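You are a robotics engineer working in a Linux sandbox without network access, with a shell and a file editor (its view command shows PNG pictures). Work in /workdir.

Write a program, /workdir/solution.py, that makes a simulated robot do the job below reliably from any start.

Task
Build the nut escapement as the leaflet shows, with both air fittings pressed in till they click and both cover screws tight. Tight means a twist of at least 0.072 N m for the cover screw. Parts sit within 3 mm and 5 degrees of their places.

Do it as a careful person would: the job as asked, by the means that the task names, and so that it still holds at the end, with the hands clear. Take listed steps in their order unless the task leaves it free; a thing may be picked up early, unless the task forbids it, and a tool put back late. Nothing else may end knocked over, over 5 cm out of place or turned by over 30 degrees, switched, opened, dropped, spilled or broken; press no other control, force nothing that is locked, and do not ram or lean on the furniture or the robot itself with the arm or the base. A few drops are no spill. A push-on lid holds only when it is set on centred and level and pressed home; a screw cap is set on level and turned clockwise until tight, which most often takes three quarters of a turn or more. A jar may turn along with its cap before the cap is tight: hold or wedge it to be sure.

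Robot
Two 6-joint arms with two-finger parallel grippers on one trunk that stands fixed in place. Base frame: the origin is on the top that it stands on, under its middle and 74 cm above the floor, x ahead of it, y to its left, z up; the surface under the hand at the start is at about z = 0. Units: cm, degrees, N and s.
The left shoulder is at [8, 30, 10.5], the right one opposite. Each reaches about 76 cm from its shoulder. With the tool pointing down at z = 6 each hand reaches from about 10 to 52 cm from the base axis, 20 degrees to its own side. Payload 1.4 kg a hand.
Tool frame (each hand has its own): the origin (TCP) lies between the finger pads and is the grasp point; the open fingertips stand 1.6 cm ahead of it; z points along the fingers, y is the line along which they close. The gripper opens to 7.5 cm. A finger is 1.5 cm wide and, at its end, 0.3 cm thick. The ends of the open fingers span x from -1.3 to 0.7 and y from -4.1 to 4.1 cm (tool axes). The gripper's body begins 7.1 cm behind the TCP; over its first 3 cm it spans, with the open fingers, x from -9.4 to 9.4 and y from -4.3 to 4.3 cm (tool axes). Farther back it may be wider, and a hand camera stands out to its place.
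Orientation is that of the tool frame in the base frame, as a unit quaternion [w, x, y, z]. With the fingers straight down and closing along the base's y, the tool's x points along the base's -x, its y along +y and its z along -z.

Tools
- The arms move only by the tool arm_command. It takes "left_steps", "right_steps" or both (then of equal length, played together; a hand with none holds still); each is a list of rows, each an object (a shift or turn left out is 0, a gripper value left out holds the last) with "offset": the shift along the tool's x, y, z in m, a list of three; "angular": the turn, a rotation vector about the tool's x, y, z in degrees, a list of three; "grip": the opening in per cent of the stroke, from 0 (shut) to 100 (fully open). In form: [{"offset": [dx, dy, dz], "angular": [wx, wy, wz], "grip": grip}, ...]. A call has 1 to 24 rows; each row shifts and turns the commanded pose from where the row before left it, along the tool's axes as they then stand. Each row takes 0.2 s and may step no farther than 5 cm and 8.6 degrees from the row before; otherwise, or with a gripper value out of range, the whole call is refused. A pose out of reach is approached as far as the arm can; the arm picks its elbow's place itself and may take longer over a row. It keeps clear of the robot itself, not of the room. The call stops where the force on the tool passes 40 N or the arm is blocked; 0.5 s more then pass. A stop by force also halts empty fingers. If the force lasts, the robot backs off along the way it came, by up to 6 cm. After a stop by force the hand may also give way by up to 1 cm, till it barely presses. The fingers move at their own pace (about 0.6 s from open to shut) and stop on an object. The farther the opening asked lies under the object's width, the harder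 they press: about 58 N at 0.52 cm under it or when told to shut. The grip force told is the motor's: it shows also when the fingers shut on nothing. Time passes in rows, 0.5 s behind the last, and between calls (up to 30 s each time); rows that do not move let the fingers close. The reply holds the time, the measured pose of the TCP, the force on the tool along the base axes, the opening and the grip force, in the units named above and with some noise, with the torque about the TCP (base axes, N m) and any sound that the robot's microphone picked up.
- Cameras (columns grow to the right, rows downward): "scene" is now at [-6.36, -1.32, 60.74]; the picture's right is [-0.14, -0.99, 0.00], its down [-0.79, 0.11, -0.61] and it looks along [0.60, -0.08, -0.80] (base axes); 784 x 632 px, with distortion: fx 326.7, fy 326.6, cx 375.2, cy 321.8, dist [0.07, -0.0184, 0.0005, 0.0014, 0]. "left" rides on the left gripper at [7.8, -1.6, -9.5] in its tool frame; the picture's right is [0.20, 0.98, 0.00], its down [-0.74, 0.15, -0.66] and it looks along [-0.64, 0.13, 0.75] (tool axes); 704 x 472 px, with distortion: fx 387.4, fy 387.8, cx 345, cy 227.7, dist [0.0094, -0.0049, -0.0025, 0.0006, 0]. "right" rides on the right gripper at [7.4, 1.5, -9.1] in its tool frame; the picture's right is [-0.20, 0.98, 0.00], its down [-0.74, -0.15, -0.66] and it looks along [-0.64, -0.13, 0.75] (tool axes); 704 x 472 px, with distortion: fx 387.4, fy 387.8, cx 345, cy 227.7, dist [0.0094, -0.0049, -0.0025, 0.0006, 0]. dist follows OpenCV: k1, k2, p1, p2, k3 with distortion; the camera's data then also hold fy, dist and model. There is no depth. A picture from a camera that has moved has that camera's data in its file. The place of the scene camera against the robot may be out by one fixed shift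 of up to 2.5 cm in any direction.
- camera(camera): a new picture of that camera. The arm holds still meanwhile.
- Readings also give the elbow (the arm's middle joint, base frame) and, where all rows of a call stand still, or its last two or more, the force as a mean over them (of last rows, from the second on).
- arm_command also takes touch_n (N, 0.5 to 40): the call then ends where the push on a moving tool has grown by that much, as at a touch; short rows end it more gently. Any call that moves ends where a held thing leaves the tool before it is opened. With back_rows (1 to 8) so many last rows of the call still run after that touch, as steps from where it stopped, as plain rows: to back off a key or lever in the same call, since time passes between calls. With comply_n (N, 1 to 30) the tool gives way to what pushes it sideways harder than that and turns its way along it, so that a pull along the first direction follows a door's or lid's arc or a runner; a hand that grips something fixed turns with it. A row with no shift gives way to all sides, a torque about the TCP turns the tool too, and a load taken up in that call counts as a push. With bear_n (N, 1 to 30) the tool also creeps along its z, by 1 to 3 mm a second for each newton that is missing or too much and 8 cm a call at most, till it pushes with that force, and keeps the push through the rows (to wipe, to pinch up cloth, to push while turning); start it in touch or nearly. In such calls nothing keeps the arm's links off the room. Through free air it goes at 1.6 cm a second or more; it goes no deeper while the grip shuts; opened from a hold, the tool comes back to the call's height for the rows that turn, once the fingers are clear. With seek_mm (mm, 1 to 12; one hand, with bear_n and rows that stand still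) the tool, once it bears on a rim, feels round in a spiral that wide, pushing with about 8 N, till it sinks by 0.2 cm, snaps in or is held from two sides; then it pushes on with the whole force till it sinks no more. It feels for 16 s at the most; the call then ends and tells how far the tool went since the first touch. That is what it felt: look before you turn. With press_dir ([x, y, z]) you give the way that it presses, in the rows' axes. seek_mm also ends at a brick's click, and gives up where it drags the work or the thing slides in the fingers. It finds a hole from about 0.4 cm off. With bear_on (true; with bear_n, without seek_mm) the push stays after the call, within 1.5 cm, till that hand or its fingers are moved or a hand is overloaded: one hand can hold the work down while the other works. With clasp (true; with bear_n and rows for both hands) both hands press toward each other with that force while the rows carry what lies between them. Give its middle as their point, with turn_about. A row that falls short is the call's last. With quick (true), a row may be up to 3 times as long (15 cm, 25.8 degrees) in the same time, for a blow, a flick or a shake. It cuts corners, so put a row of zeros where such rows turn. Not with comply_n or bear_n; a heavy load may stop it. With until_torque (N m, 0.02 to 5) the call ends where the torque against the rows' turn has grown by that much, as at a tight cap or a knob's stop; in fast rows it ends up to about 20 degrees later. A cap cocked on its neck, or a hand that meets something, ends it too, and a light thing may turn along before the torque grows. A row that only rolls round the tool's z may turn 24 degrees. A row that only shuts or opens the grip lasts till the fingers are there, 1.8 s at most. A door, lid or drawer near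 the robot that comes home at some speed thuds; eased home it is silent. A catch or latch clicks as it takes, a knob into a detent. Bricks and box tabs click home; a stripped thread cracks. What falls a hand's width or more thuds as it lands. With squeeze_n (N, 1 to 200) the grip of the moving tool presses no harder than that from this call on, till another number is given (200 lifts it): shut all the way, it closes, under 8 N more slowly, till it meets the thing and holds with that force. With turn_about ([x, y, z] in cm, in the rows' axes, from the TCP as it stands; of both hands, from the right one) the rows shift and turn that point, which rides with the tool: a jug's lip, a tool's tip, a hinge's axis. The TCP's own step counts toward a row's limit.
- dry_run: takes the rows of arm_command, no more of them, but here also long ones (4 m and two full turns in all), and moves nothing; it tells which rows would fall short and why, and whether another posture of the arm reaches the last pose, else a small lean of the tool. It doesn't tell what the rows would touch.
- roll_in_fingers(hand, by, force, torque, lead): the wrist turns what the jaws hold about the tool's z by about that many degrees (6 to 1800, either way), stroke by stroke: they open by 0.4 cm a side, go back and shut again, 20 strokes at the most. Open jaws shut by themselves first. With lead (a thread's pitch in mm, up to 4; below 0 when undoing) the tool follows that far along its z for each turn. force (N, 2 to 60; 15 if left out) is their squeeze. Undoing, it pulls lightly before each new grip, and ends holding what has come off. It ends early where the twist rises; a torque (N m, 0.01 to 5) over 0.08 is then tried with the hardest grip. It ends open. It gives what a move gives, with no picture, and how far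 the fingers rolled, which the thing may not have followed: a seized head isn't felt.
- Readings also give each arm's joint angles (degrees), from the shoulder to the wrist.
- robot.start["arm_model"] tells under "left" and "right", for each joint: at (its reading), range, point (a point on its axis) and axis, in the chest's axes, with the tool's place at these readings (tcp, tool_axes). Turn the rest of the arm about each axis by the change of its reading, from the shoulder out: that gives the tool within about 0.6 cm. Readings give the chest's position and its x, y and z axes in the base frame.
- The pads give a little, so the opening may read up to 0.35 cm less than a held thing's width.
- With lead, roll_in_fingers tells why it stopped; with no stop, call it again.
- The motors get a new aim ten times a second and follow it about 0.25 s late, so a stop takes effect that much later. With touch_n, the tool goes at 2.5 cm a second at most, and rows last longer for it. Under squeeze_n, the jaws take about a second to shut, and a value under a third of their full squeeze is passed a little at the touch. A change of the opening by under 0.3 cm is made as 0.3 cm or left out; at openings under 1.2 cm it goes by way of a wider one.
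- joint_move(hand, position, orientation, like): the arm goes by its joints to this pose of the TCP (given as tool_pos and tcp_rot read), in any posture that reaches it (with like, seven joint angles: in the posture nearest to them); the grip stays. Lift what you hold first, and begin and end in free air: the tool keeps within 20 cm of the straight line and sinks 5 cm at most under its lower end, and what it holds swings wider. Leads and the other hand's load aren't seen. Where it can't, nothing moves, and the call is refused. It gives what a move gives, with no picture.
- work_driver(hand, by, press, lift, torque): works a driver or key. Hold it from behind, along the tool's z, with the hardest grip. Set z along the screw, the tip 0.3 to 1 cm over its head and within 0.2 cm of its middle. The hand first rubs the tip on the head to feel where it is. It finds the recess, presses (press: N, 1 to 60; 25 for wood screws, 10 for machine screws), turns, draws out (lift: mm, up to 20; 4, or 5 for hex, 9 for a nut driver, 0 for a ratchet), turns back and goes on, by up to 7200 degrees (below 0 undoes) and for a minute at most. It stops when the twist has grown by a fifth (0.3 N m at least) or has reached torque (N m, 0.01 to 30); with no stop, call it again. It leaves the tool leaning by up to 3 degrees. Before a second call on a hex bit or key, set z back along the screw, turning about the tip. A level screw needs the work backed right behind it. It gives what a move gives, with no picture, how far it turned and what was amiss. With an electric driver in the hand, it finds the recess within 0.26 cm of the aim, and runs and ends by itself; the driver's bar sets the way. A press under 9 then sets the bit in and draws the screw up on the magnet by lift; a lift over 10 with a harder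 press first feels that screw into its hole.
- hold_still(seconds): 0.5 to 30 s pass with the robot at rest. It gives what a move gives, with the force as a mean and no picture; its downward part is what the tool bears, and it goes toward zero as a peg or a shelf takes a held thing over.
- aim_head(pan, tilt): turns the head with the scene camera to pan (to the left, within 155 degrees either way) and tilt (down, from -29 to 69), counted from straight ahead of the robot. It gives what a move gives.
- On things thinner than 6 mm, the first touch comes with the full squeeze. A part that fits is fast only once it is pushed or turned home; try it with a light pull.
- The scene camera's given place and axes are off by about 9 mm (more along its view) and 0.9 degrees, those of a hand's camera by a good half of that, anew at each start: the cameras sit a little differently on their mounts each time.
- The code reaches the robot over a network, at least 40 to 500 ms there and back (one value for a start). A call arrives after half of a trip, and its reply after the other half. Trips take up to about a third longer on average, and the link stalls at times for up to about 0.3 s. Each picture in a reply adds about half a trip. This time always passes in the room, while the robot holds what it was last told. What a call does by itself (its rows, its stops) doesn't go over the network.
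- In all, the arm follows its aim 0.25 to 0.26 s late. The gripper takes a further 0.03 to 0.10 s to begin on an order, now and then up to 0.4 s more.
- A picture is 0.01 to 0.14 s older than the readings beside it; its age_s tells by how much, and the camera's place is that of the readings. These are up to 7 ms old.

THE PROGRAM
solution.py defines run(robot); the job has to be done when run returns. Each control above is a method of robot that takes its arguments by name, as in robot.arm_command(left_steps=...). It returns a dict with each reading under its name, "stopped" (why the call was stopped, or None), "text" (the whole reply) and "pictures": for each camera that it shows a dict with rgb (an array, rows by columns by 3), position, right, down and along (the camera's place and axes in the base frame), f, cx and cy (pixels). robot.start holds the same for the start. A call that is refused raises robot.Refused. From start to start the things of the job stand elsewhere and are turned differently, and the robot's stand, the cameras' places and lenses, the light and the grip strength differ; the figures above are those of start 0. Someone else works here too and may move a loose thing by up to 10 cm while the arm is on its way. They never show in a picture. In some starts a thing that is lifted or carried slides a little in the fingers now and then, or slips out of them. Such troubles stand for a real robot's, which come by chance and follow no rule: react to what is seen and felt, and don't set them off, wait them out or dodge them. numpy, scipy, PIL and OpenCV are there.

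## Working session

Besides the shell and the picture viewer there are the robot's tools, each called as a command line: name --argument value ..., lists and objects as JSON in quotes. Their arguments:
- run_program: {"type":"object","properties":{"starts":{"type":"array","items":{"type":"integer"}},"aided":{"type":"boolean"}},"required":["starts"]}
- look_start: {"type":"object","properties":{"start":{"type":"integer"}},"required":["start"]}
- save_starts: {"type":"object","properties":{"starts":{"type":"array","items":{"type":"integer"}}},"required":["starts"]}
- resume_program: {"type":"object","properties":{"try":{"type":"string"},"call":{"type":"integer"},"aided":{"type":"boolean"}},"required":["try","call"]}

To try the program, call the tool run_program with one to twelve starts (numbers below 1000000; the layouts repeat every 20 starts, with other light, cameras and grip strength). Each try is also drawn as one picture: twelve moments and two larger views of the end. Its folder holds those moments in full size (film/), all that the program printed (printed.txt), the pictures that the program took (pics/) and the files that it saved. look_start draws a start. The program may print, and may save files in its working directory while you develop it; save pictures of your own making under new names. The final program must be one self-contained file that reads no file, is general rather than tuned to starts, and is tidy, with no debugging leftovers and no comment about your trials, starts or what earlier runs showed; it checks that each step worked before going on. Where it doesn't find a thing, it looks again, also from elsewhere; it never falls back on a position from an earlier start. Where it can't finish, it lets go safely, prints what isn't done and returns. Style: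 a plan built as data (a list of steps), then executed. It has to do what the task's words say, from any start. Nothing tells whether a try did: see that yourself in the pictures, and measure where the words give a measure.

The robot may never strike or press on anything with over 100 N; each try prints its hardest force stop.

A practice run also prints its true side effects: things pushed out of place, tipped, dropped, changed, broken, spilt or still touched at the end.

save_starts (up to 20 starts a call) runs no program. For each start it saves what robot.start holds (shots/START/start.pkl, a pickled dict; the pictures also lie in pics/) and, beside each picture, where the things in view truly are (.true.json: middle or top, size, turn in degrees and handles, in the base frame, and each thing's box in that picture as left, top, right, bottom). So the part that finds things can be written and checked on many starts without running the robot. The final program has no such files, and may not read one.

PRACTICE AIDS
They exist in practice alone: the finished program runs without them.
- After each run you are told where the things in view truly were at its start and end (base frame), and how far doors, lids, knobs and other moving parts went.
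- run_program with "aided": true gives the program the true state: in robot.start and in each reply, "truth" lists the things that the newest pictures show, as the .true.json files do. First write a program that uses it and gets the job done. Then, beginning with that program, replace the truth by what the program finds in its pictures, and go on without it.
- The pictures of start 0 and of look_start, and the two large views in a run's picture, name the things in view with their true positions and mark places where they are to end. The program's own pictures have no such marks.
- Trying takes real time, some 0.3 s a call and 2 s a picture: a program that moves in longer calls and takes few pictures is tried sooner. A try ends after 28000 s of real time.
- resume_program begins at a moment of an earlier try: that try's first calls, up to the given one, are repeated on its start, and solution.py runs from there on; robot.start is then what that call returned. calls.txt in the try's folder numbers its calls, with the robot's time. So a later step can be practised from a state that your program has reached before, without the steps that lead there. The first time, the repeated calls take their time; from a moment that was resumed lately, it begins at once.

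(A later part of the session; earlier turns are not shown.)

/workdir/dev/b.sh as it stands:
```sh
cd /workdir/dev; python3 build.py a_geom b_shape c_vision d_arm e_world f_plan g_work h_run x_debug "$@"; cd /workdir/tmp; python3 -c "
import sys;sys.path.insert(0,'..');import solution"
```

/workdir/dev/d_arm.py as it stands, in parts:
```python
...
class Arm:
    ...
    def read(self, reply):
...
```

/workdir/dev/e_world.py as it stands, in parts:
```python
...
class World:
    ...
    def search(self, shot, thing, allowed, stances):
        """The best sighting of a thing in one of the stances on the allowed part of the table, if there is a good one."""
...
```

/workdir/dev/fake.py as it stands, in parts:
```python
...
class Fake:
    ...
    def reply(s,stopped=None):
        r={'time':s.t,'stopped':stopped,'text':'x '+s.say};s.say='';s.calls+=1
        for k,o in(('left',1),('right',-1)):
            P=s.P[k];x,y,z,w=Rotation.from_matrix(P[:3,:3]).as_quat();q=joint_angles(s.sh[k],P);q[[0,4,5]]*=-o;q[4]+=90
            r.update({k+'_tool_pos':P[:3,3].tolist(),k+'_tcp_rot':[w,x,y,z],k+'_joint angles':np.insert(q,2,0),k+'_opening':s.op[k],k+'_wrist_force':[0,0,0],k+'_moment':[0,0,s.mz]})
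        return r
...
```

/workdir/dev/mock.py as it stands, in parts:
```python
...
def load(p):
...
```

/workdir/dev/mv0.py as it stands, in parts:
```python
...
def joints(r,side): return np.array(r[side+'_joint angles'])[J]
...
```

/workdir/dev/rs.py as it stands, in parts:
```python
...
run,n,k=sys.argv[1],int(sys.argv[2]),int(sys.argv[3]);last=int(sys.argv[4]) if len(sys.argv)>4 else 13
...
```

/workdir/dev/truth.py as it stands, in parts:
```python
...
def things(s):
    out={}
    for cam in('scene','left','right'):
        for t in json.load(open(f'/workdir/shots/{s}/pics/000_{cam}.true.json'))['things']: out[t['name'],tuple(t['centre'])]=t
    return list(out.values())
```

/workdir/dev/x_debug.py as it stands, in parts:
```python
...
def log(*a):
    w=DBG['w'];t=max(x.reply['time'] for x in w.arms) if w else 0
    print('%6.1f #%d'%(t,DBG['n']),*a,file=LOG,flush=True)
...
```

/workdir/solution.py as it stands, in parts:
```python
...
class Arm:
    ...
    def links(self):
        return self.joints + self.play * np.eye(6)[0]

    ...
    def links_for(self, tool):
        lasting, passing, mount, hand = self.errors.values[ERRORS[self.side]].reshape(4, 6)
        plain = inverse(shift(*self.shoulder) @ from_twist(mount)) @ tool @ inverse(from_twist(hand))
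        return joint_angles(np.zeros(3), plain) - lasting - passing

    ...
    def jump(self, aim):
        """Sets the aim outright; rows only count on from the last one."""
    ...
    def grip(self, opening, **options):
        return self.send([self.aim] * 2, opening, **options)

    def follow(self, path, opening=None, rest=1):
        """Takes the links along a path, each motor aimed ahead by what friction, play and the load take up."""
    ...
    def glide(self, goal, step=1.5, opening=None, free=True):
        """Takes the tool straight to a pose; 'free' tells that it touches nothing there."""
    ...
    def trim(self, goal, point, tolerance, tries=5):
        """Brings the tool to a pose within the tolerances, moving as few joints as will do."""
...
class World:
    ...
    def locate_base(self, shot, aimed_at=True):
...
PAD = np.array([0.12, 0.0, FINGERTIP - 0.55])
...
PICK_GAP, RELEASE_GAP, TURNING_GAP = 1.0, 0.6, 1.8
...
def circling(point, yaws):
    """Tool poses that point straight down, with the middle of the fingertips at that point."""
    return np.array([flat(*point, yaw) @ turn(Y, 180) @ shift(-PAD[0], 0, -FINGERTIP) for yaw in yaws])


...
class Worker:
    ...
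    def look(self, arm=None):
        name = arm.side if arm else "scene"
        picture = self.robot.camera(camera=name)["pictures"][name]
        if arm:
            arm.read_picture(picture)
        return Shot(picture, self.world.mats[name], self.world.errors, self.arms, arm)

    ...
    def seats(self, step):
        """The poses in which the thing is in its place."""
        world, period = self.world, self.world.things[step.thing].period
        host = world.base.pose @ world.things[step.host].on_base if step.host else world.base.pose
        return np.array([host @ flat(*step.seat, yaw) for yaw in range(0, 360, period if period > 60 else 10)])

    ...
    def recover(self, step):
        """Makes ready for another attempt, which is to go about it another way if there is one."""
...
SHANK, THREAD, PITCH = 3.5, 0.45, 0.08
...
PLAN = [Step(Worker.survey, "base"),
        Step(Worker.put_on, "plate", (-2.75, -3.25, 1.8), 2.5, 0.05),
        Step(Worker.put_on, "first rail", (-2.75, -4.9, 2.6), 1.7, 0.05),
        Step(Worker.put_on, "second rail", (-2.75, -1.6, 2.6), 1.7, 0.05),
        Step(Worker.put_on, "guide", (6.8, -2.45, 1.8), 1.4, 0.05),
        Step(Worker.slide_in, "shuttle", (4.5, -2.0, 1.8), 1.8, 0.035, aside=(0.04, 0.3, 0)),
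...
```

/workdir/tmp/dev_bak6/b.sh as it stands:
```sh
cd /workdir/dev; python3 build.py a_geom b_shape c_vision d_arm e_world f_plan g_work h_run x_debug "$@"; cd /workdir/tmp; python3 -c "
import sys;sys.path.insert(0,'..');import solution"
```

```bash
cd /workdir/dev; sed -n 280,325p f_plan.py; sed -n 95,346p d_arm.py
```

```text
                levers = joint_effects(arm.shoulder, links, apply(tool_pose(arm.shoulder, links), PAD))[2]
                cost += 3 * norm(levers / STIFFNESS) + sum(4 * (axis @ placed[:3, :3] @ grasp.grip.axis) ** 2 for axis in spent)
                options.append((cost, len(options), grasp))
        return next((grasp for _, _, grasp in sorted(options)
                     if self.crowding(rooms[grasp.arm], thing, grasp, placed, PICK_GAP) < math.inf), None)

    def stroke(self, point):
        """The arm and the tool's yaws for the longest clockwise stroke about a screw whose head is to end at that point."""
        yaws = np.arange(360, -200, -8)
        tools, options = circling(point + 0.5 * Z, yaws), []
        for arm in self.world.arms:
            room, links = Room(self.world, arm), arm.links_for(tools)
            margins = np.minimum(joint_margin(links), joint_margin(arm.links_for(raised(tools, 2.5))) + 3)
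            margins *= elbow_room(self.world, arm, links)
            margins *= [margin > 5 and room.ease(tool, TURNING_GAP)[0] > 1 for margin, tool in zip(margins, tools)]
            options += [(count + margins[first:first + count].min() / 5, arm, yaws[first:first + count])
                        for first in range(45) for count in (25, 19, 13, 7) if margins[first:first + count].min() > 5]
        return max(options, default=(0, None, None), key=lambda option: option[0])[1:]

    def staging(self, thing, placed, starts, seats, rise):
        """The cost, first grasp and spot for taking a thing to its seat by way of the table, as it lies or stood up."""
        rooms, best = self.rooms(), (math.inf, None, None)
        spot_poses, space = self.open_spots(thing)
        alike = int(np.argmax([stance[2, :3] @ placed[2, :3] for stance in thing.stable]))
        ways = [(thing.stable[index],) * 2 for index in {0, alike}]
        ways += [(toppling(thing.shape, placed), UPRIGHT)] if alike and thing.period > 60 else []
        for way in ways if len(space) else []:
            release, rest = (shift(*(-apply(stance, thing.shape.middle) * (1, 1, 0))) @ stance for stance in way)
            usable = [(cost, grasp) for cost, grasp in starts if (release @ grasp.tool)[2, 2] < -0.6 and clears_table(grasp, release)][:10]
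            ends = [(grasp.cost + self.seat_cost(rooms[grasp.arm], thing, grasp, seats, rise)[0], grasp)
                    for grasp in grasps_of(thing, self.world.arms, rest)
                    if usable and grasp.square and grasp.cost < 5 and clears_table(grasp, rest)]
            ends = sorted((end for end in ends if end[0] < math.inf), key=lambda end: end[0])[:8]
            if not ends:
                continue
            stages = [(usable, spot_poses @ release), (ends, spot_poses @ rest)]
            first, second = tables = [np.array([cost + self.strain(grasp.arm, poses @ grasp.tool) for cost, grasp in options])
                                      for options, poses in stages]
            costs = 5.0 / space[:, None] + np.linalg.norm(spot_poses[..., :3, 3] - placed[:3, 3], axis=-1) / 40
            costs = costs + first.min(axis=0) + sum(np.roll(second.min(axis=0), off, axis=1) for off in (-1, 0, 1)) / 3
            for index in zip(*np.unravel_index(np.argsort(costs, axis=None)[:300], costs.shape)):
                if costs[index] + 1.0 < best[0]:
                    chosen = [(options[table[:, index[0], index[1]].argmin()][1], poses[index]) for (options, poses), table in zip(stages, tables)]
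                    crowding = sum(self.crowding(rooms[grasp.arm], thing, grasp, where, PICK_GAP) for grasp, where in chosen)
                    best = min(best, (costs[index] + crowding, *chosen[0]), key=lambda move: move[0])
        return best
        self.joints, self.play = None, 0.0
        self.read(robot.start)
        self.aim, self.aim_known = self.joints.copy(), False
        self.lag = np.c_[np.zeros(6), FRICTION_LAG]
        self.lag_spread = np.array([np.diag([0.3, 0.25 * friction]) ** 2 for friction in FRICTION_LAG])
        self.camera = self.stated_camera = inverse(self.reading) @ stated_pose(robot.start["pictures"][side])
        self.held, self.heard = None, ""

    def read(self, reply):
        w, x, y, z = reply[self.side + "_tcp_rot"]
        self.reading = pose(reply[self.side + "_tool_pos"], Rotation.from_quat([x, y, z, w]).as_matrix())
        joints = joint_angles(self.shoulder, self.reading)
        told = np.delete(reply[self.side + "_joint angles"], 2) - 90.0 * np.eye(6)[4]
        told[[0, 4, 5]] *= -self.outward
        sharpness = joint_effects(self.shoulder, joints, self.reading[:3, 3]) * np.array([[4.0]] * 3 + [[1.0]] * 3)
        joints += np.linalg.solve(sharpness.T @ sharpness + np.eye(6), told - joints)
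        self.note(joints)
        self.reply, self.opening = reply, reply[self.side + "_opening"]
        self.force = np.array(reply[self.side + "_wrist_force"])

    def read_picture(self, picture):
        """The arm may have crept since the last reply, and the camera's data tell where to."""
        self.reading = stated_pose(picture) @ inverse(self.stated_camera)
        self.note(joint_angles(self.shoulder, self.reading))

    def note(self, joints):
        if self.joints is not None:
            self.play = float(np.clip(self.play + self.joints[0] - joints[0], -AZIMUTH_PLAY, AZIMUTH_PLAY))
            self.errors.drift(self.side, joints - self.joints)
        self.joints = joints

    def links(self):
        return self.joints + self.play * np.eye(6)[0]

    def true_pose(self, links=None, errors=None):
        lasting, passing, mount, hand = (self.errors.values if errors is None else errors)[ERRORS[self.side]].reshape(4, 6)
        q = (self.links() if links is None else links) + lasting + passing
        return shift(*self.shoulder) @ from_twist(mount) @ tool_pose(np.zeros(3), q) @ from_twist(hand)

    def links_for(self, tool):
        lasting, passing, mount, hand = self.errors.values[ERRORS[self.side]].reshape(4, 6)
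        plain = inverse(shift(*self.shoulder) @ from_twist(mount)) @ tool @ inverse(from_twist(hand))
        return joint_angles(np.zeros(3), plain) - lasting - passing

    def links_near(self, tool):
        """Link angles for that place of the TCP, with the tool leaning outward as far as the wrist needs it."""
        sideways = np.cross(unit((tool[:3, 3] - self.shoulder) * (1, 1, 0)), Z)
        for _ in range(8):
            links = self.links_for(tool)
            excess = max(links[3] - JOINT_HIGH[3], JOINT_LOW[2] - links[2]) + 1.5
            if excess < 0.3:
                break
            tool = pose(tool[:3, 3], rotation(sideways * min(0.4 * excess, 6.0)) @ tool[:3, :3])
        return np.clip(links, JOINT_LOW, JOINT_HIGH)

    def give(self, links, point):
        """By how much the joints yield to each newton that pulls a point on the tool down."""
        point = apply(tool_pose(self.shoulder, links), point)
        return -math.degrees(0.01) * joint_effects(self.shoulder, links, point)[2] / STIFFNESS

    def sag(self, links):
        """By how much the joints yield to the weight of what the hand holds."""
        return self.held.thing.weight * self.give(links, apply(self.held.pose, self.held.thing.shape.middle)) if self.held else 0.0

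    def call(self, control, **arguments):
        try:
            reply = getattr(self.robot, control)(**arguments)
        except self.robot.Refused as refusal:
            self.aim, self.aim_known = self.joints.copy(), False
            raise Setback(f"the {self.side} arm refused a move") from refusal
        self.read(reply)
        self.heard += reply["text"]
        if reply["stopped"] or control != "arm_command":
            self.aim, self.aim_known = self.joints.copy(), False
        return reply

    def jump(self, aim):
        """Sets the aim outright; rows only count on from the last one."""
        aim = np.clip(aim, JOINT_LOW, JOINT_HIGH)
        goal = tool_pose(self.shoulder, aim)
        x, y, z, w = Rotation.from_matrix(goal[:3, :3]).as_quat()
        try:
            reply = self.call("joint_move", hand=self.side, position=goal[:3, 3].tolist(), orientation=[w, x, y, z])
        except Setback:
            return
        if not reply["stopped"]:
            self.aim, self.aim_known = aim, True

    def send(self, aims, opening=None, **options):
        """Plays the aims, a row each or more where a step is too long. False if the robot stopped short."""
        rows, last = [], tool_pose(self.shoulder, self.aim)
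        aims = np.clip(aims, JOINT_LOW - 1.0, JOINT_HIGH + 1.0)
        for aim in aims:
            goal = tool_pose(self.shoulder, aim)
            whole = twist_of(inverse(last) @ goal)
            count = max(1, math.ceil(norm(whole[:3]) / (ROW_SHIFT + 0.4)), math.ceil(norm(whole[3:]) / (ROW_TURN + 0.5)))
            for index in range(count):
                following = between(last, goal, 1.0 / (count - index))
                rows.append(row_between(last, following))
                last = following
        if opening is not None:
            rows[0]["grip"] = float(np.clip(100 * opening / STROKE, 0, 100))
        self.aim = aims[-1]
        for first in range(0, len(rows), ROWS_PER_CALL):
            steps = {self.side + "_steps": rows[first:first + ROWS_PER_CALL]}
            if self.call("arm_command", **steps, **options)["stopped"]:
                return False
        return True

    def meets_robot(self, tool):
        """Whether the way to that pose is barred by the robot itself."""
        row = row_between(tool_pose(self.shoulder, self.aim), tool_pose(self.shoulder, self.links_for(tool)))
        return "would meet" in self.robot.dry_run(**{self.side + "_steps": [row]})["text"]

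    def grip(self, opening, **options):
        return self.send([self.aim] * 2, opening, **options)

    def follow(self, path, opening=None, rest=1):
        """Takes the links along a path, each motor aimed ahead by what friction, play and the load take up."""
        aims, links, play = [], self.links(), self.play
        lead = self.aim - self.joints + self.sag(links)
        start, way = self.joints, np.zeros(6)
        for following in path:
            moving = np.abs(following - links) > 0.015
            way = np.where(moving, np.sign(following - links), way)
            lead = np.where(moving, self.lag[:, 0] + way * self.lag[:, 1], lead)
            play = -AZIMUTH_PLAY * way[0] if moving[0] else play
            links = np.where(moving, following, links)
            aims.append(links + lead - self.sag(links) - play * np.eye(6)[0])
        return self.send(aims + aims[-1:] * rest, opening), way * (np.abs(self.joints - start) > 0.12)

    def learn_lag(self, way, noise):
        """Each joint rests short of its aim by an offset plus or minus its friction; both are filtered."""
        short = self.aim - self.joints + self.sag(self.joints)
        self.lag_spread += np.diag([0.5 * noise, 0.1 * noise]) ** 2
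        for joint in np.flatnonzero(way):
            row, spread = np.array([1.0, way[joint]]), self.lag_spread[joint]
            gain = spread @ row / (row @ spread @ row + noise ** 2)
            self.lag[joint] += gain * np.clip(short[joint] - row @ self.lag[joint], -1.5, 1.5)
            self.lag_spread[joint] = spread - np.outer(gain, row @ spread)
        self.lag = np.clip(self.lag, np.c_[np.full(6, -2.0), 0.4 * FRICTION_LAG], np.c_[np.full(6, 2.0), 2.0 * FRICTION_LAG])

    def change_load(self):
        self.lag[:, 0] = 0.0
        self.lag_spread[:, 0, 0] += 0.6 ** 2

    def travel(self, corners, opening=None):
        """Goes through free air from one set of link angles to the next."""
        path, last = [], self.links()
        for corner in corners:
            frames = [tool_pose(self.shoulder, last + (corner - last) * share) for share in np.linspace(0, 1, 5)]
            steps = np.array([twist_of(inverse(a) @ b) for a, b in zip(frames, frames[1:])])
            count = math.ceil(4 * max(np.linalg.norm(steps[:, :3], axis=1).max() / ROW_SHIFT,
                                      np.linalg.norm(steps[:, 3:], axis=1).max() / ROW_TURN, 0.01))
            path += list(np.linspace(last, corner, count + 1)[1:])
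            last = corner
        if not self.aim_known:
            self.jump(self.joints)
        done, way = self.follow(path, opening)
        if done and np.abs(self.links() - last).max() > 3.5:
            self.jump(last)
        elif done:
            self.learn_lag(way, 0.25)
        return done

    def glide(self, goal, step=1.5, opening=None, free=True):
        """Takes the tool straight to a pose; 'free' tells that it touches nothing there."""
        start = self.true_pose()
        whole = twist_of(inverse(start) @ goal)
        count = max(1, math.ceil(norm(whole[:3]) / step), math.ceil(norm(whole[3:]) / (3 * step)))
        path = [self.links_near(between(start, goal, (index + 1) / count)) for index in range(count)]
        done, way = self.follow(path, opening)
        if done and free:
            self.learn_lag(way, 0.15)
        return done

    def miss(self, goal, point):
        """How far a point on the tool, and the tool's orientation, are from where the goal has them."""
        here = self.true_pose()
        return np.r_[apply(goal, point) - apply(here, point), rotation_vector(goal @ inverse(here))]

    def is_far_from(self, goal):
        miss = self.miss(goal, np.zeros(3))
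        return norm(miss[:3]) > 1.3 or norm(miss[3:]) > 7.0

    def trim(self, goal, point, tolerance, tries=5):
        """Brings the tool to a pose within the tolerances, moving as few joints as will do."""
        for _ in range(tries):
            miss = self.miss(goal, point) / tolerance
            if np.abs(miss).max() < 1.0 or self.is_far_from(goal):
                break
            effects = joint_effects(self.shoulder, self.links(), apply(self.reading, point)) / tolerance[:, None]
            options = []
            for chosen in itertools.product((0.0, 1.0), repeat=6):
                used = effects * chosen
                step = np.linalg.solve(used.T @ used + 0.05 * np.eye(6), used.T @ miss)
                unsure = (used ** 2).sum(axis=0) @ np.array([0.1, 0.07, 0.07, 0.05, 0.05, 0.05]) ** 2
                options.append((((miss - used @ step) ** 2).sum() + 0.5 * unsure + 0.02 * sum(chosen), tuple(step)))
            step = np.array(min(options[1:])[1])
            before = self.joints
            done, way = self.follow([self.links() + step], rest=2)
            if not done:
                return False
            self.learn_lag(way, 0.08)
            stuck = (np.abs(step) > 0.03) & (way == 0) & (np.abs(self.joints - before) < 0.4 * np.abs(step))
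            self.lag += 0.05 * stuck[:, None] * np.c_[np.sign(step), np.ones(6)]
        return np.abs(self.miss(goal, point) / tolerance).max() < 1.0


def stated_pose(picture):
    axes = np.array([picture["right"], picture["down"], picture["along"]]).T
    return pose(picture["position"], Rotation.from_matrix(axes).as_matrix())


# ---------------------------------------------------------------------------
# What the readings and the cameras' data get wrong, learnt from the pictures
# ---------------------------------------------------------------------------

ERRORS = {"left": slice(0, 24), "right": slice(24, 48), "scene": slice(48, 54), "base": slice(54, 57)}
PASSING_SPREAD = [0.1, 0.08, 0.1, 0.2, 0.2, 0.3]
ARM_SPREAD = ([1.2, 0.7, 0.7, 2.0, 2.0, 2.0] + PASSING_SPREAD + [0.4, 0.5, 0.15, 0.6, 0.5, 0.4]
              + [0.06, 0.06, 0.15, 0.4, 0.3, 0.4])


class Errors:
    """A Kalman filter over the scene camera's offset, the base's place and, for each arm, the lasting and the
    passing offsets of its joints and those of its mount and its hand."""

    def __init__(self):
        self.values = np.zeros(57)
        self.spread = np.diag(np.square(ARM_SPREAD * 2 + [1.8] * 3 + [0.9] * 3 + [4.0, 4.0, 5.0]))

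    def loosen(self, name, amounts):
        index = ERRORS[name].start + np.arange(len(amounts))
        self.spread[index, index] += np.square(amounts)

    def drift(self, side, motion):
        share, kept = math.exp(-(0.2 + norm(motion)) / 20), np.ones(len(self.values))
        kept[ERRORS[side]][6:12] = share
        self.values, self.spread = self.values * kept, self.spread * np.outer(kept, kept)
        self.loosen(side, np.r_[0.003 * np.sqrt(np.abs(motion)), math.sqrt(1 - share ** 2) * np.array(PASSING_SPREAD)])

    def slopes(self, predict):
        """How a predicted pose depends on each error."""
        back, steps = inverse(predict(self.values)), 0.01 * np.eye(len(self.values))
        return np.array([twist_of(back @ predict(self.values + step)) / 0.01 for step in steps]).T

    def update(self, slopes, prior, change, posterior):
        """A large correction leaves some doubt behind, since the slopes hold for small ones only."""
        gain = self.spread @ slopes.T @ np.linalg.inv(prior)
        self.values = self.values + gain @ change
        self.spread = self.spread - gain @ (prior - posterior) @ gain.T + np.diag(np.square(0.1 * gain @ change))
```

```bash
cd /workdir; cat > dev/t89.py <<'E'
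import re,sys,glob,numpy as np
import matplotlib
E
python3 - <<'E'
import re,sys,glob,numpy as np
rows=[]
for d in sorted(glob.glob('/workdir/runs/03[35]_*')):
    try: L=open(d+'/log.txt').read().split('\n')
    except: continue
    seqs=[];cur=[]
    for l in L:
        m=re.search(r'stroke (\d+) left (\S+) depth (\S+) twist (\S+) idle (\S+) (\w+) (\S+) \[\((\S+), (\S+)\)\]',l)
        if m:
            if m[1]=='0' and cur: seqs.append(cur);cur=[]
            cur.append((float(m[4]),float(m[9]),m[6]=='True',float(m[3])))
    if cur: seqs.append(cur)
    for c in seqs:
        y=np.array([a[1] for a in c]);dy=(-(np.diff(y))+20)%360-20;tw=np.array([a[0] for a in c])
        if len(c)<11: continue
        first=np.median(dy[:8]);cum=first+np.r_[0,np.cumsum(dy)];k=np.argmax(dy<first-25)+1
        free=np.mean(tw[1:k-1])
        print(d[-12:].replace('start',''),'step %d free %.3f |'%(first,free),' '.join('%d:%.3f'%(a,b) for a,b in zip(cum[k-1:k+7],tw[k-1:k+7])))
E
```

```text
/033_54 step 187 free 0.049 | 2068:0.037 2216:0.127 2216:0.150
/033_54 step 189 free 0.011 | 2081:-0.003 2228:0.057 2229:0.133 2230:0.137
/033_58 step 191 free 0.028 | 2100:0.033 2192:0.090 2250:0.113 2288:0.177
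/033_58 step 191 free 0.027 | 2083:0.023 2216:0.107 2267:0.127
/033_60 step 190 free -0.005 | 2095:0.030 2257:0.097 2257:0.160 2257:0.140
/033_60 step 190 free 0.015 | 2097:0.027 2209:0.100 2212:0.147 2215:0.180
/033_82 step 189 free -0.003 | 2082:-0.007 2195:0.050 2202:0.133 2204:0.140
/033_82 step 191 free -0.014 | 2097:-0.017 2198:0.070 2202:0.137 2205:0.127
/033_85 step 191 free 0.020 | 2095:0.003 2231:0.117 2260:0.180
/033_85 step 192 free -0.001 | 2103:0.017 2254:0.100 2255:0.173 2256:0.170
/033_88 step 189 free 0.004 | 2078:0.007 2195:0.080 2199:0.157 2202:0.163
/033_88 step 191 free -0.001 | 2103:0.040 2220:0.107 2255:0.080 2255:0.143
/033_91 step 191 free -0.012 | 2100:-0.007 2196:0.087 2200:0.110 2210:0.060 2267:0.090 2267:0.073 2268:0.087
/033_91 step 192 free 0.031 | 2105:0.043 2243:0.097 2245:0.160 2248:0.150
/033_92 step 190 free 0.011 | 2091:0.017 2250:0.097 2292:0.190 2293:0.173
/033_92 step 190 free 0.031 | 2263:0.067 2266:0.103 2269:0.123 2272:0.140
035_101 step 192 free 0.021 | 2112:0.037 2217:0.073 2219:0.147 2220:0.147
035_101 step 191 free 0.005 | 2093:0.007 2202:0.133 2206:0.147
035_103 step 190 free 0.006 | 2093:0.013 2218:0.080 2219:0.070 2243:0.087 2247:0.057 2256:0.123 2263:0.143
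035_103 step 191 free 0.019 | 2099:0.020 2247:0.087 2247:0.087 2272:0.090 2272:0.067 2273:0.080 2273:0.080 2273:0.067
035_104 step 188 free 0.004 | 2245:0.053 2245:0.107 2245:0.080 2252:0.077 2254:0.103 2257:0.107
035_104 step 189 free 0.006 | 2081:0.027 2192:0.060 2206:0.157 2208:0.130
035_106 step 192 free 0.008 | 2092:0.027 2239:0.093 2258:0.160 2258:0.183
035_106 step 192 free 0.018 | 2113:0.017 2212:0.067 2250:0.137 2251:0.163
035_107 step 190 free 0.010 | 2091:0.030 2188:0.053 2195:0.107 2197:0.120
035_107 step 189 free 0.016 | 2086:0.013 2181:0.073 2188:0.063 2196:0.120 2198:0.110
035_109 step 191 free 0.019 | 2105:0.043 2243:0.143 2244:0.153
035_109 step 191 free 0.001 | 2287:0.097 2288:0.130 2288:0.153
035_110 step 189 free 0.024 | 2254:0.090 2255:0.120 2259:0.153
035_110 step 191 free -0.003 | 2100:-0.007 2211:0.087 2215:0.110 2278:0.147
035_113 step 191 free 0.029 | 2281:0.113 2281:0.187
035_113 step 190 free 0.029 | 2259:0.130 2260:0.197
035_115 step 190 free 0.028 | 2105:0.037 2232:0.167 2234:0.207
035_115 step 191 free 0.028 | 2101:0.063 2209:0.137 2239:0.193
035_116 step 190 free 0.001 | 2249:0.067 2249:0.070 2250:0.103 2251:0.077 2251:0.060 2251:0.093 2251:0.080 2253:0.073
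035_116 step 190 free 0.016 | 2093:0.050 2199:0.110 2202:0.077 2204:0.050 2213:0.153
035_117 step 190 free 0.035 | 2101:0.060 2194:0.167 2243:0.157
035_117 step 190 free 0.018 | 2093:0.017 2198:0.120 2200:0.100 2204:0.197
035_119 step 190 free 0.014 | 2098:0.033 2190:0.090 2194:0.130 2232:0.147
035_119 step 192 free 0.011 | 2105:0.020 2248:0.110 2264:0.160
```

```bash
cd /workdir/dev; cat rs.py; sed -n 1,30p d_arm.py; grep -n "def circling" -A8 f_plan.py; grep -n "def screw_shape" -A14 b_shape.py; grep -n "def finger" -A22 b_shape.py | head -50; grep -nE "^(PAD|TURNING_GAP|TIP_CORNERS|STROKE)" *.py | grep -E "^[a-h]_"; grep -nE "stroke (9|10|11|12) |base" ../runs/035_start103/log.txt | tail -22 | cut -c1-120
```

```text
# python3 rs.py run n step [last_step]: solution.py that goes on from look n of that run
import sys,glob,pickle,base64,os
run,n,k=sys.argv[1],int(sys.argv[2]),int(sys.argv[3]);last=int(sys.argv[4]) if len(sys.argv)>4 else 13
d=glob.glob(f'/workdir/runs/{run}*')[0];s=pickle.load(open(d+f'/s{n:03d}.pkl','rb'))['state'];st=pickle.load(open('/workdir/shots/0/start.pkl','rb'))
blob=base64.b64encode(pickle.dumps((s,st['arm_model'],st['chest position']))).decode()
os.system('sh b.sh')
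open('/workdir/solution.py','a').write(f'''

import base64
def _run(robot):
    s,model,chest=pickle.loads(base64.b64decode("{blob}"))
    class Proxy:
        def __getattr__(self,name): return getattr(robot,name)
    R=Proxy();R.start=dict(robot.hold_still(seconds=0.5));R.start.update({{'arm_model':model,'chest position':chest}})
    R.start['pictures']={{c:robot.camera(camera=c)['pictures'][c] for c in('left','right')}}
    k=Worker(R);w=k.world
    w.errors.values,w.errors.spread,w.base_anchor,w.mats,w.bare=s['values'],s['spread'],s['anchor'],s['mats'],s['bare']
    for n_,(p,st,ob,c,ls,lf) in s['things'].items():
        t=w.things[n_];t.pose,t.stance,t.on_base,t.confirmed,t.last_spot,t.lifted=p,st,ob,c,ls,lf
    for a,(q,pl,op,cam,h,sh) in zip(w.arms,s['arms']):
        a.joints,a.play,a.camera,a.shoulder=q,pl,cam,sh;a.read(R.start);a.aim=a.joints.copy()
        if h:
            g=Grip((0,0,0),X,1);g.__dict__.update(h[3]);a.held=Held(w.things[h[0]],g,h[1]);a.held.settled=h[2]
    DBG['n']=300
    try: k.recover(PLAN[{k}])
    except Setback: pass
    left=list(itertools.dropwhile(lambda step:carry_out(k,step),PLAN[{k}:{last}]))
    k.finish();print('left',[x.thing for x in left])
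''')
print([l.split()[0] for l in open(d+'/calls.txt') if l.split()[3:4]==['camera']][n-1])
from a_geom import *


# ---------------------------------------------------------------------------
# The arms: joint angles are azimuth, shoulder, elbow, pitch, side and roll
# ---------------------------------------------------------------------------

SHOULDER_REACH, UPPER_ARM, FOREARM, WRIST_LINK, FOREARM_BEND = 2.0, 26.4, 25.22, 7.4, 13.78
WRIST_TO_TCP = np.array([4.4, 0.0, 16.63])
JOINT_LOW = np.array([-125.0, -45.0, 38.0, -86.0, -80.0, -116.0])
JOINT_HIGH = np.array([125.0, 110.0, 150.0, 86.5, 80.0, 116.0])
STROKE = 7.5
AZIMUTH_PLAY = 0.2
FRICTION_LAG = np.array([0.35, 0.85, 0.9, 0.65, 0.5, 0.55])
STIFFNESS = np.array([1.4, 1.4, 1.4, 0.175, 0.175, 0.175])
ROW_SHIFT, ROW_TURN, ROWS_PER_CALL = 4.5, 8.0, 24


class Setback(Exception):
    """Something didn't work out, and the step has to be tried again; this uses up so many of its attempts."""

    def __init__(self, message, attempts=1):
        super().__init__(message)
        self.attempts = attempts


def link_frames(shoulder, q):
    """The frame of each joint and, last, that of the TCP."""
    steps = (shift(*shoulder) @ turn(Z, q[0]),
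             shift(SHOULDER_REACH) @ turn(Y, q[1]),
174:def circling(point, yaws):
175-    """Tool poses that point straight down, with the middle of the fingertips at that point."""
176-    return np.array([flat(*point, yaw) @ turn(Y, 180) @ shift(-PAD[0], 0, -FINGERTIP) for yaw in yaws])
177-
178-
179-class Planner:
180-    """Chooses grasps and spots. 'failed' lists the arms and link angles at which something went wrong, and 'barred'
181-    those at which the robot would meet itself. 'reluctance' grows each time that the thing in hand is put down."""
182-
212:def screw_shape():
213-    shape = Shape(0.15).rod((0, 0, 0.05), (0, 0, 3.5), 0.245, "chrome", ends=(2.5, 0))
214-    return shape.rod((0, 0, 3.5), (0, 0, 3.8), 0.44, "chrome", ends=(2.0, 1.0)).circle((0, 0, 3.89), 0.355)
215-
216-
217-@functools.cache
218-def screw_head_shape():
219-    return Shape(0.1).rod((0, 0, 3.5), (0, 0, 3.8), 0.44, "chrome", ends=(2.0, 1.0))
220-
221-
222-def base_shape():
223-    shape = Shape(0.45).box(span(9.73), span(7.745), (0, 1.8), "dark", foot=0.2)
224-    shape.spacing = 0.2
225-    shape.box((3.53, 5.47), (-6.29, -5.33), (1.8, 2.58), "grey", foot=0.3)
226-    pins = [(x, y, 4.18) for x in (-7.25, 1.75) for y in (-4.9, -1.6)]
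261:def fingers_shape(opening):
262-    """Both fingers in the tool frame."""
263-    shape = Shape(0.25)
264-    for side in (1, -1):
265-        def at(x, y, z):
266-            return np.array([x, side * (opening / 2 + y), z])
267-        tip, far_tip, outer_tip = at(0.71, -0.03, 1.27), at(-0.45, -0.03, 1.29), at(0.71, 0.24, 1.27)
268-        root, kink, knee = at(1.05, 0.22, -5.58), at(0.81, 0.66, -1.5), at(0.87, 2.08, -5.08)
269-        flank, shoulder = at(-2.28, 0.01, -0.78), at(-4.78, 0.19, -3.58)
270-        shape.line(tip, root, 0.4).line(tip, far_tip, 1.5).line(tip, outer_tip, 2.0).line(far_tip, flank)
271-        shape.line(flank, shoulder).line(outer_tip, kink).line(kink, knee)
272-        waist = tip + 0.4 * (root - tip)
273-        shape.block([tip, far_tip, outer_tip, flank, kink, waist], "dark")
274-        shape.block([flank, kink, waist, knee, root, shoulder], "dark")
275-    return shape
276-
277-
278-@functools.lru_cache(maxsize=None)
279-def jaws_shape(opening):
280-    """The fingers up to the gripper's body, a little on the large side."""
281-    shape = Shape()
282-    for side in (1, -1):
283-        tip = [(0.72, -0.03, 1.45), (-0.46, -0.03, 1.45), (0.72, 0.28, 1.45), (-0.46, 0.28, 1.45)]
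d_arm.py:12:STROKE = 7.5
f_plan.py:9:PAD = np.array([0.12, 0.0, FINGERTIP - 0.55])
f_plan.py:10:TIP_CORNERS = np.array([(0.72, 0.0, FINGERTIP), (-0.46, 0.0, FINGERTIP)])
478:1297.8 #115   base [ 0.03  0.01 -0.05  0.06  0.   -0.67] sup 0.88 in 0.84 out 0.97 vis 0.12 n 71 sd [0.018, 0.011, 0
480:1306.1 #116   base [ 0.07  0.06 -0.04  0.06 -0.15  0.11] sup 0.91 in 0.97 out 0.96 vis 0.09 n 55 sd [0.038, 0.015, 0
489:1378.4 #117   base [ 0.03  0.05  0.08  0.08 -0.1   0.1 ] sup 0.91 in 0.98 out 0.96 vis 0.09 n 54 sd [0.038, 0.015, 0
498:1450.8 #118   base [-0.    0.01  0.04  0.02 -0.04  0.05] sup 0.91 in 0.96 out 0.96 vis 0.10 n 55 sd [0.038, 0.014, 0
502:1483.1 #118 stroke 9 left 0.07 depth 0.12 twist 0.020 idle 0.053 True 0.76 [(2.9, -159.0)]
503:1491.9 #119   base [ 0.04  0.03 -0.05  0.02 -0.07  0.08] sup 0.91 in 0.97 out 0.96 vis 0.09 n 54 sd [0.038, 0.015, 0
505:1502.6 #119 stroke 10 left 0.03 depth 0.12 twist 0.020 idle 0.053 True 0.76 [(2.9, 10.0)]
506:1511.6 #120   base [ 0.03  0.06  0.04  0.11 -0.1   0.05] sup 0.90 in 0.97 out 0.96 vis 0.10 n 55 sd [0.038, 0.014, 0
508:1522.8 #120 stroke 11 left -0.00 depth 0.12 twist 0.087 idle 0.053 True 0.76 [(2.8, -138.0)]
509:1531.7 #121   base [-0.03 -0.03  0.04 -0.04  0.01  0.04] sup 0.90 in 0.98 out 0.96 vis 0.10 n 55 sd [0.038, 0.015, 0
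511:1542.0 #121 stroke 12 left 0.00 depth 0.19 twist 0.087 idle 0.053 True 0.76 [(2.8, -138.0)]
512:1550.5 #122   base [-0.03  0.02  0.06  0.04 -0.01  0.04] sup 0.90 in 0.96 out 0.96 vis 0.10 n 56 sd [0.037, 0.014, 0
515:1569.7 #123   base [-0.02 -0.02  0.01 -0.03  0.   -0.01] sup 0.90 in 0.96 out 0.96 vis 0.09 n 55 sd [0.037, 0.014, 0
518:1588.8 #124   base [ 0.   -0.04  0.01 -0.05 -0.01 -0.01] sup 0.91 in 0.96 out 0.96 vis 0.09 n 55 sd [0.037, 0.015, 0
521:1609.0 #125   base [ 0.02  0.    0.02  0.03 -0.06 -0.04] sup 0.91 in 0.97 out 0.96 vis 0.09 n 54 sd [0.037, 0.015, 0
524:1629.3 #126   base [-0.02 -0.02 -0.01 -0.02  0.03 -0.01] sup 0.91 in 0.96 out 0.96 vis 0.09 n 54 sd [0.037, 0.015, 0
527:1649.7 #127   base [ 0.03  0.03 -0.01  0.03 -0.06  0.02] sup 0.91 in 0.98 out 0.96 vis 0.09 n 54 sd [0.037, 0.015, 0
530:1670.3 #128   base [ 0.02  0.02  0.02  0.05 -0.05 -0.01] sup 0.91 in 0.97 out 0.96 vis 0.09 n 54 sd [0.037, 0.015, 0
533:1685.8 #129   base [-0.09 -0.05 -0.06 -0.07  0.15 -0.07] sup 0.89 in 0.80 out 0.97 vis 0.12 n 71 sd [0.018, 0.011, 0
546:1722.8 #132   base [-0.02  0.07  0.07  0.16  0.07 -0.14] sup 0.88 in 0.92 out 0.96 vis 0.15 n 98 sd [0.015, 0.016, 0
550:1731.2 #133   base [ 0.03 -0.06 -0.01 -0.02 -0.1   0.1 ] sup 0.87 in 0.95 out 0.95 vis 0.15 n 96 sd [0.015, 0.016, 0
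557:1743.8 #134   base [-0.   -0.04 -0.06 -0.06 -0.06  0.03] sup 0.87 in 0.94 out 0.95 vis 0.16 n 105 sd [0.016, 0.017, 
```

```bash
cd /workdir; python3 - <<'E'
import pickle,re,numpy as np
np.set_printoptions(precision=1,suppress=True,linewidth=200)
for s in (103,115,116):
    M=pickle.load(open(f'runs/035_start{s}/moves.pkl','rb'))
    for l in open(f'runs/035_start{s}/log.txt'):
        m=re.match(r'\s*([\d.]+) #\d+ stroke (\d+) left (\S+) depth (\S+) twist (\S+) idle (\S+) (\w+) (\S+) \[\((\S+), (\S+)\)\]',l)
        if m and int(m[2])>=10 and int(m[2])<16:
            i=int(np.argmin([abs(x[1]-float(m[1])) for x in M]));T=M[i-2:i+1]
            print(s,m[2],m[4],m[5],m[10],'lag6',np.array([x[2][5]-x[3][5] for x in T]),'op',[x[7] for x in T],'Fz',np.array([x[6][2] for x in T]),'Fxy',np.array([np.hypot(*x[6][:2]) for x in T]))
E
```

```text
103 10 0.12 0.013 15.0 lag6 [1.6 1.5 1.9] op [0.72, 0.72, 0.72] Fz [-0.5  0.8  1.2] Fxy [4.8 5.1 3.5]
103 11 0.12 0.080 -110.0 lag6 [1.6 2.2 2.3] op [0.76, 0.76, 0.72] Fz [-1.3 -1.6  1.6] Fxy [5.4 1.9 4.5]
103 12 0.19 0.070 -111.0 lag6 [2.3 2.  2. ] op [0.72, 0.72, 0.72] Fz [-0.3  1.2  0. ] Fxy [5.2 5.5 2.9]
103 13 0.26 0.087 -135.0 lag6 [2.3 2.1 2.2] op [0.76, 0.72, 0.76] Fz [-0.2  1.3  1.3] Fxy [4.7 5.2 2.6]
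103 14 0.30 0.057 -139.0 lag6 [2.1 1.9 2.3] op [0.72, 0.72, 0.76] Fz [-1.5  1.2  1.1] Fxy [3.9 5.4 3.9]
103 15 0.30 0.123 -148.0 lag6 [2.5 1.8 2.3] op [0.72, 0.72, 0.72] Fz [-0.5  1.8  1. ] Fxy [4.2 5.8 4.5]
103 10 0.12 0.020 10.0 lag6 [2.  2.2 2.4] op [0.76, 0.76, 0.76] Fz [-1.4  1.5  0.5] Fxy [5.6 4.3 3.7]
103 11 0.12 0.087 -138.0 lag6 [2.3 2.6 2.9] op [0.76, 0.76, 0.76] Fz [-0.8  1.9  2.1] Fxy [5.3 4.8 3.5]
103 12 0.19 0.087 -138.0 lag6 [2.7 2.5 2.7] op [0.76, 0.72, 0.76] Fz [-1.   3.1  2.1] Fxy [5.  5.6 3.3]
103 13 0.26 0.090 -163.0 lag6 [2.2 2.7 2.5] op [0.72, 0.76, 0.72] Fz [-1.   2.1  1.7] Fxy [4.6 5.1 3.6]
103 14 0.30 0.067 -163.0 lag6 [2.3 2.5 2.3] op [0.72, 0.76, 0.72] Fz [-0.3  2.1  0.7] Fxy [6.1 5.8 5.4]
103 15 0.30 0.080 -164.0 lag6 [2.2 2.6 2.7] op [0.72, 0.76, 0.72] Fz [-2.2  2.   0.8] Fxy [5.2 5.7 3.6]
115 10 0.12 0.037 4.0 lag6 [1.3 1.6 1.8] op [0.76, 0.76, 0.76] Fz [-0.1  2.5  1.2] Fxy [4.8 4.8 4.2]
115 11 0.12 0.167 -123.0 lag6 [2.1 2.6 2.2] op [0.76, 0.76, 0.76] Fz [0.5 2.5 1.7] Fxy [3.2 5.4 3.8]
115 12 0.12 0.207 -125.0 lag6 [2.  2.9 2.7] op [0.73, 0.72, 0.73] Fz [0.3 1.7 2.3] Fxy [5.1 5.1 3.8]
115 10 0.12 0.063 22.0 lag6 [1.7 1.9 2.5] op [0.76, 0.76, 0.76] Fz [-1.5  1.6  1.3] Fxy [4.8 4.6 4.3]
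115 11 0.12 0.137 -86.0 lag6 [1.9 2.9 2.8] op [0.73, 0.73, 0.73] Fz [-1.6  1.4  1.1] Fxy [5.5 4.  3.3]
115 12 0.12 0.193 -116.0 lag6 [3.  2.5 2.4] op [0.73, 0.73, 0.72] Fz [-1.9  2.   1.3] Fxy [4.5 4.  4. ]
116 10 0.12 0.027 48.0 lag6 [1.8 2.1 2.2] op [0.77, 0.77, 0.77] Fz [-2.7  1.2  1.5] Fxy [5.1 4.7 4.4]
116 11 0.12 0.067 -124.0 lag6 [1.7 2.3 2.4] op [0.77, 0.77, 0.77] Fz [-2.3  0.9  0.9] Fxy [4.2 4.2 3.3]
116 12 0.19 0.070 -124.0 lag6 [2.6 1.9 2.5] op [0.74, 0.74, 0.74] Fz [-0.9  1.8  2. ] Fxy [5.8 4.9 3.8]
116 13 0.26 0.103 -125.0 lag6 [2.4 2.  2.3] op [0.74, 0.74, 0.74] Fz [0.7 2.4 0.5] Fxy [5.3 4.9 4. ]
116 14 0.30 0.077 -126.0 lag6 [2.3 1.8 1.7] op [0.74, 0.74, 0.74] Fz [-1.   1.6  1.9] Fxy [4.8 5.2 3.6]
116 15 0.30 0.060 -126.0 lag6 [2.3 1.9 1.8] op [0.74, 0.74, 0.74] Fz [-1.   0.9  1.8] Fxy [4.3 4.7 5.4]
116 10 0.12 0.050 24.0 lag6 [1.6 1.5 1.7] op [0.77, 0.77, 0.77] Fz [-0.6  1.5  1.8] Fxy [4.8 5.5 4. ]
116 11 0.12 0.110 -82.0 lag6 [1.5 2.  1.7] op [0.77, 0.77, 0.77] Fz [0.2 2.  2.7] Fxy [5.2 5.7 5. ]
116 12 0.12 0.077 -85.0 lag6 [1.6 1.8 1.6] op [0.74, 0.75, 0.75] Fz [-1.4  3.6  2.2] Fxy [4.5 5.3 4.4]
116 13 0.19 0.050 -87.0 lag6 [1.6 2.1 1.7] op [0.74, 0.74, 0.75] Fz [-1.4  1.7  1.2] Fxy [5.7 5.4 4.8]
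116 14 0.26 0.153 -96.0 lag6 [1.6 2.2 2.1] op [0.74, 0.74, 0.74] Fz [-1.6  2.5  1.7] Fxy [5.8 5.  4. ]
```

```bash
cd /workdir/dev; cat > rx.py <<'E'
# python3 rx.py run n file: resume stub that runs the experiment in that file
import sys,os,subprocess
out=subprocess.run(['python3','rs.py',sys.argv[1],sys.argv[2],'11'],capture_output=True,text=True);print(out.stdout,out.stderr[-300:])
s=open('/workdir/solution.py').read();i=s.index('    try: k.recover(PLAN[')
open('/workdir/solution.py','w').write(s[:i]+'    experiment(k,w)\n\n'+open('exp0.py').read()+open(sys.argv[3]).read())
E
cat > exp0.py <<'E'
def setup(k,w,index=11):
    step=PLAN[index];thing=w.things[step.thing];arm,yaws=k.planner.stroke(k.seats(step)[0,:3,3]+(SHANK-THREAD)*Z)
    circle=lambda h:circling(k.seats(step)[0,:3,3]+(SHANK-THREAD+h)*Z,yaws)
    arm.jump(arm.joints);return step,thing,arm,circle
def regrip(k,w,arm,circle,depth,move=np.eye(4),look=True):
    arm.grip(TURNING_GAP);back=arm.links_for(circle(0.35)@move);arm.follow(back[int(np.abs(back-arm.links())[:,5].argmin())::-1])
    if look: arm.glide(circle(0.5)[0],0.7);w.locate_base(k.look(arm))
    arm.trim(circle(0.35)[0]@move,PAD,np.array([0.12,0.12,0.15,1.5,1.5,5.0]),3);arm.glide(circle(-depth)[0]@move,0.25,free=False);arm.grip(0.0)
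def stroke(arm,tools,**opt):
    send=arm.send;arm.send=lambda aims,opening=None:send(aims,opening,**opt);q=arm.joints[5]
    done=arm.follow(arm.links_for(tools[1:]),rest=0)[0];del arm.send
    return done,round(float(arm.joints[5]-q)),arm.reply['stopped'],round(float(arm.reply[arm.side+'_moment'][2]),2),arm.opening
E
cat > exp1.py <<'E'
def experiment(k,w):
    step,thing,arm,circle=setup(k,w);yaw=lambda:DBG['screw'](arm,thing)
    print('start',yaw())
    for t in (0.05,0.07,0.09,0.11,0.14,0.18,0.25,0.35):
        regrip(k,w,arm,circle,0.12,look=t in(0.05,0.11));y=yaw()
        print(t,y,stroke(arm,circle(-0.08),until_torque=t),yaw())
        if not arm.aim_known: arm.grip(TURNING_GAP);arm.jump(arm.joints)
    regrip(k,w,arm,circle,0.12)
    r=k.robot.roll_in_fingers(hand=arm.side,by=60,force=60,torque=0.12,lead=0.8);arm.read(r)
    print([l for l in r['text'].split('\n') if not l.startswith(('left','right','chest','head'))],yaw())
E
python3 rx.py 035_start103 120 exp1.py; python3 -c "import ast;ast.parse(open('/workdir/solution.py').read())"
```

```text
936
 
```

resume_program --try "035_start103" --call 936 --aided true

```text
start 103: the program ran to its end; ended at 1657 s after 84 calls; force stops 0; side effects: none; picture: runs/036_start103/film.png
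truly, at the start (base frame, cm): brass wear plate middle [22.8, 27.0, 1.6], turned -53.0 degrees; track rail middle [28.0, 30.9, 1.7], turned -53.0 degrees; track rail middle [31.6, 33.7, 1.7], turned -53.0 degrees; amber cover middle [53.4, 36.1, 0.9], turned 6.0 degrees; white shuttle middle [29.6, -23.6, 1.4], turned -112.0 degrees; red guide middle [44.4, -13.8, 0.9], turned 175.0 degrees; air cylinder middle [18.5, -19.9, 1.4], turned -57.0 degrees; orange sensor middle [27.4, -13.6, 2.6], turned 86.0 degrees; air fitting middle [24.6, -29.2, 0.6], turned 54.0 degrees; air fitting middle [50.4, -15.0, 0.6], turned -171.0 degrees; cover screw middle [45.7, -21.6, 2.4], turned -103.0 degrees; cover screw middle [44.7, -25.9, 2.4], turned -103.0 degrees; screw holder middle [45.2, -23.7, 1.3], turned -103.0 degrees; fitting stand middle [38.0, -21.5, 1.2], turned -90.0 degrees; cover rest middle [48.8, 28.6, 0.6], turned -77.0 degrees; plate rest middle [26.4, 29.7, 0.6], turned -53.0 degrees
truly, at the end (base frame, cm): brass wear plate middle [29.5, 5.0, 2.2], turned -90.0 degrees; track rail middle [27.9, 5.0, 3.1], turned -90.0 degrees; amber cover middle [29.5, 5.0, 4.5], turned -90.0 degrees; white shuttle middle [30.8, -2.3, 3.2], turned -90.0 degrees; red guide middle [30.3, -4.6, 2.7], turned 90.0 degrees; air cylinder middle [36.1, -2.3, 3.2], turned -89.0 degrees; orange sensor middle [27.4, -13.6, 2.6], turned 86.0 degrees; air fitting middle [36.2, -2.3, 5.2], turned -59.0 degrees; air fitting middle [38.8, -2.2, 5.2], turned -100.0 degrees; cover screw middle [31.2, 5.0, 2.8], turned -122.0 degrees; cover screw middle [27.9, 5.0, 2.8], turned -155.0 degrees; escapement base middle [32.8, 2.2, 2.2], turned -90.0 degrees; bench screwdriver middle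 [49.8, 6.6, 1.5], turned -85.0 degrees; plate rest middle [26.4, 29.7, 0.6], turned -53.0 degrees; fitting stand middle [38.0, -21.5, 1.2], turned -90.0 degrees; cover rest middle [48.8, 28.6, 0.6], turned -77.0 degrees
start [(2.9, 10.0)]
0.05 [(2.9, 10.0)] (False, 87, 'stopped in row 14 (left hand): the torque grew by the amount asked; the commanded pose is now the measured one', -0.16, 0.72) [(2.8, -83.0)]
0.07 [(2.8, -83.0)] (False, 5, 'stopped in row 4 (left hand): the torque grew by the amount asked; the commanded pose is now the measured one', -0.17, 0.76) [(2.8, -83.0)]
0.09 [(2.8, -82.0)] (False, 10, 'stopped in row 3 (left hand): the torque grew by the amount asked; the commanded pose is now the measured one', -0.14, 0.76) [(2.8, -87.0)]
0.11 [(2.8, -87.0)] (False, 5, 'stopped in row 4 (left hand): the torque grew by the amount asked; the commanded pose is now the measured one', -0.13, 0.72) [(2.8, -92.0)]
0.14 [(2.8, -91.0)] (False, 43, 'stopped in row 8 (left hand): the torque grew by the amount asked; the commanded pose is now the measured one', -0.09, 0.72) [(2.8, -98.0)]
0.18 [(2.8, -98.0)] (True, 175, None, 0.23, 0.72) [(2.8, -102.0)]
0.25 [(2.8, -102.0)] (True, 175, None, 0.17, 0.72) [(2.8, -121.0)]
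0.35 [(2.8, -121.0)] (True, 176, None, 0.15, 0.72) [(2.8, -122.0)]
['time: 1657.0', 'fingers rolled: 5.0', 'strokes: 2', 'stopped: the twist at the wrist rose to the torque asked for'] [(2.8, -122.0)]
fitted 11 pics 303 cpu 2
```

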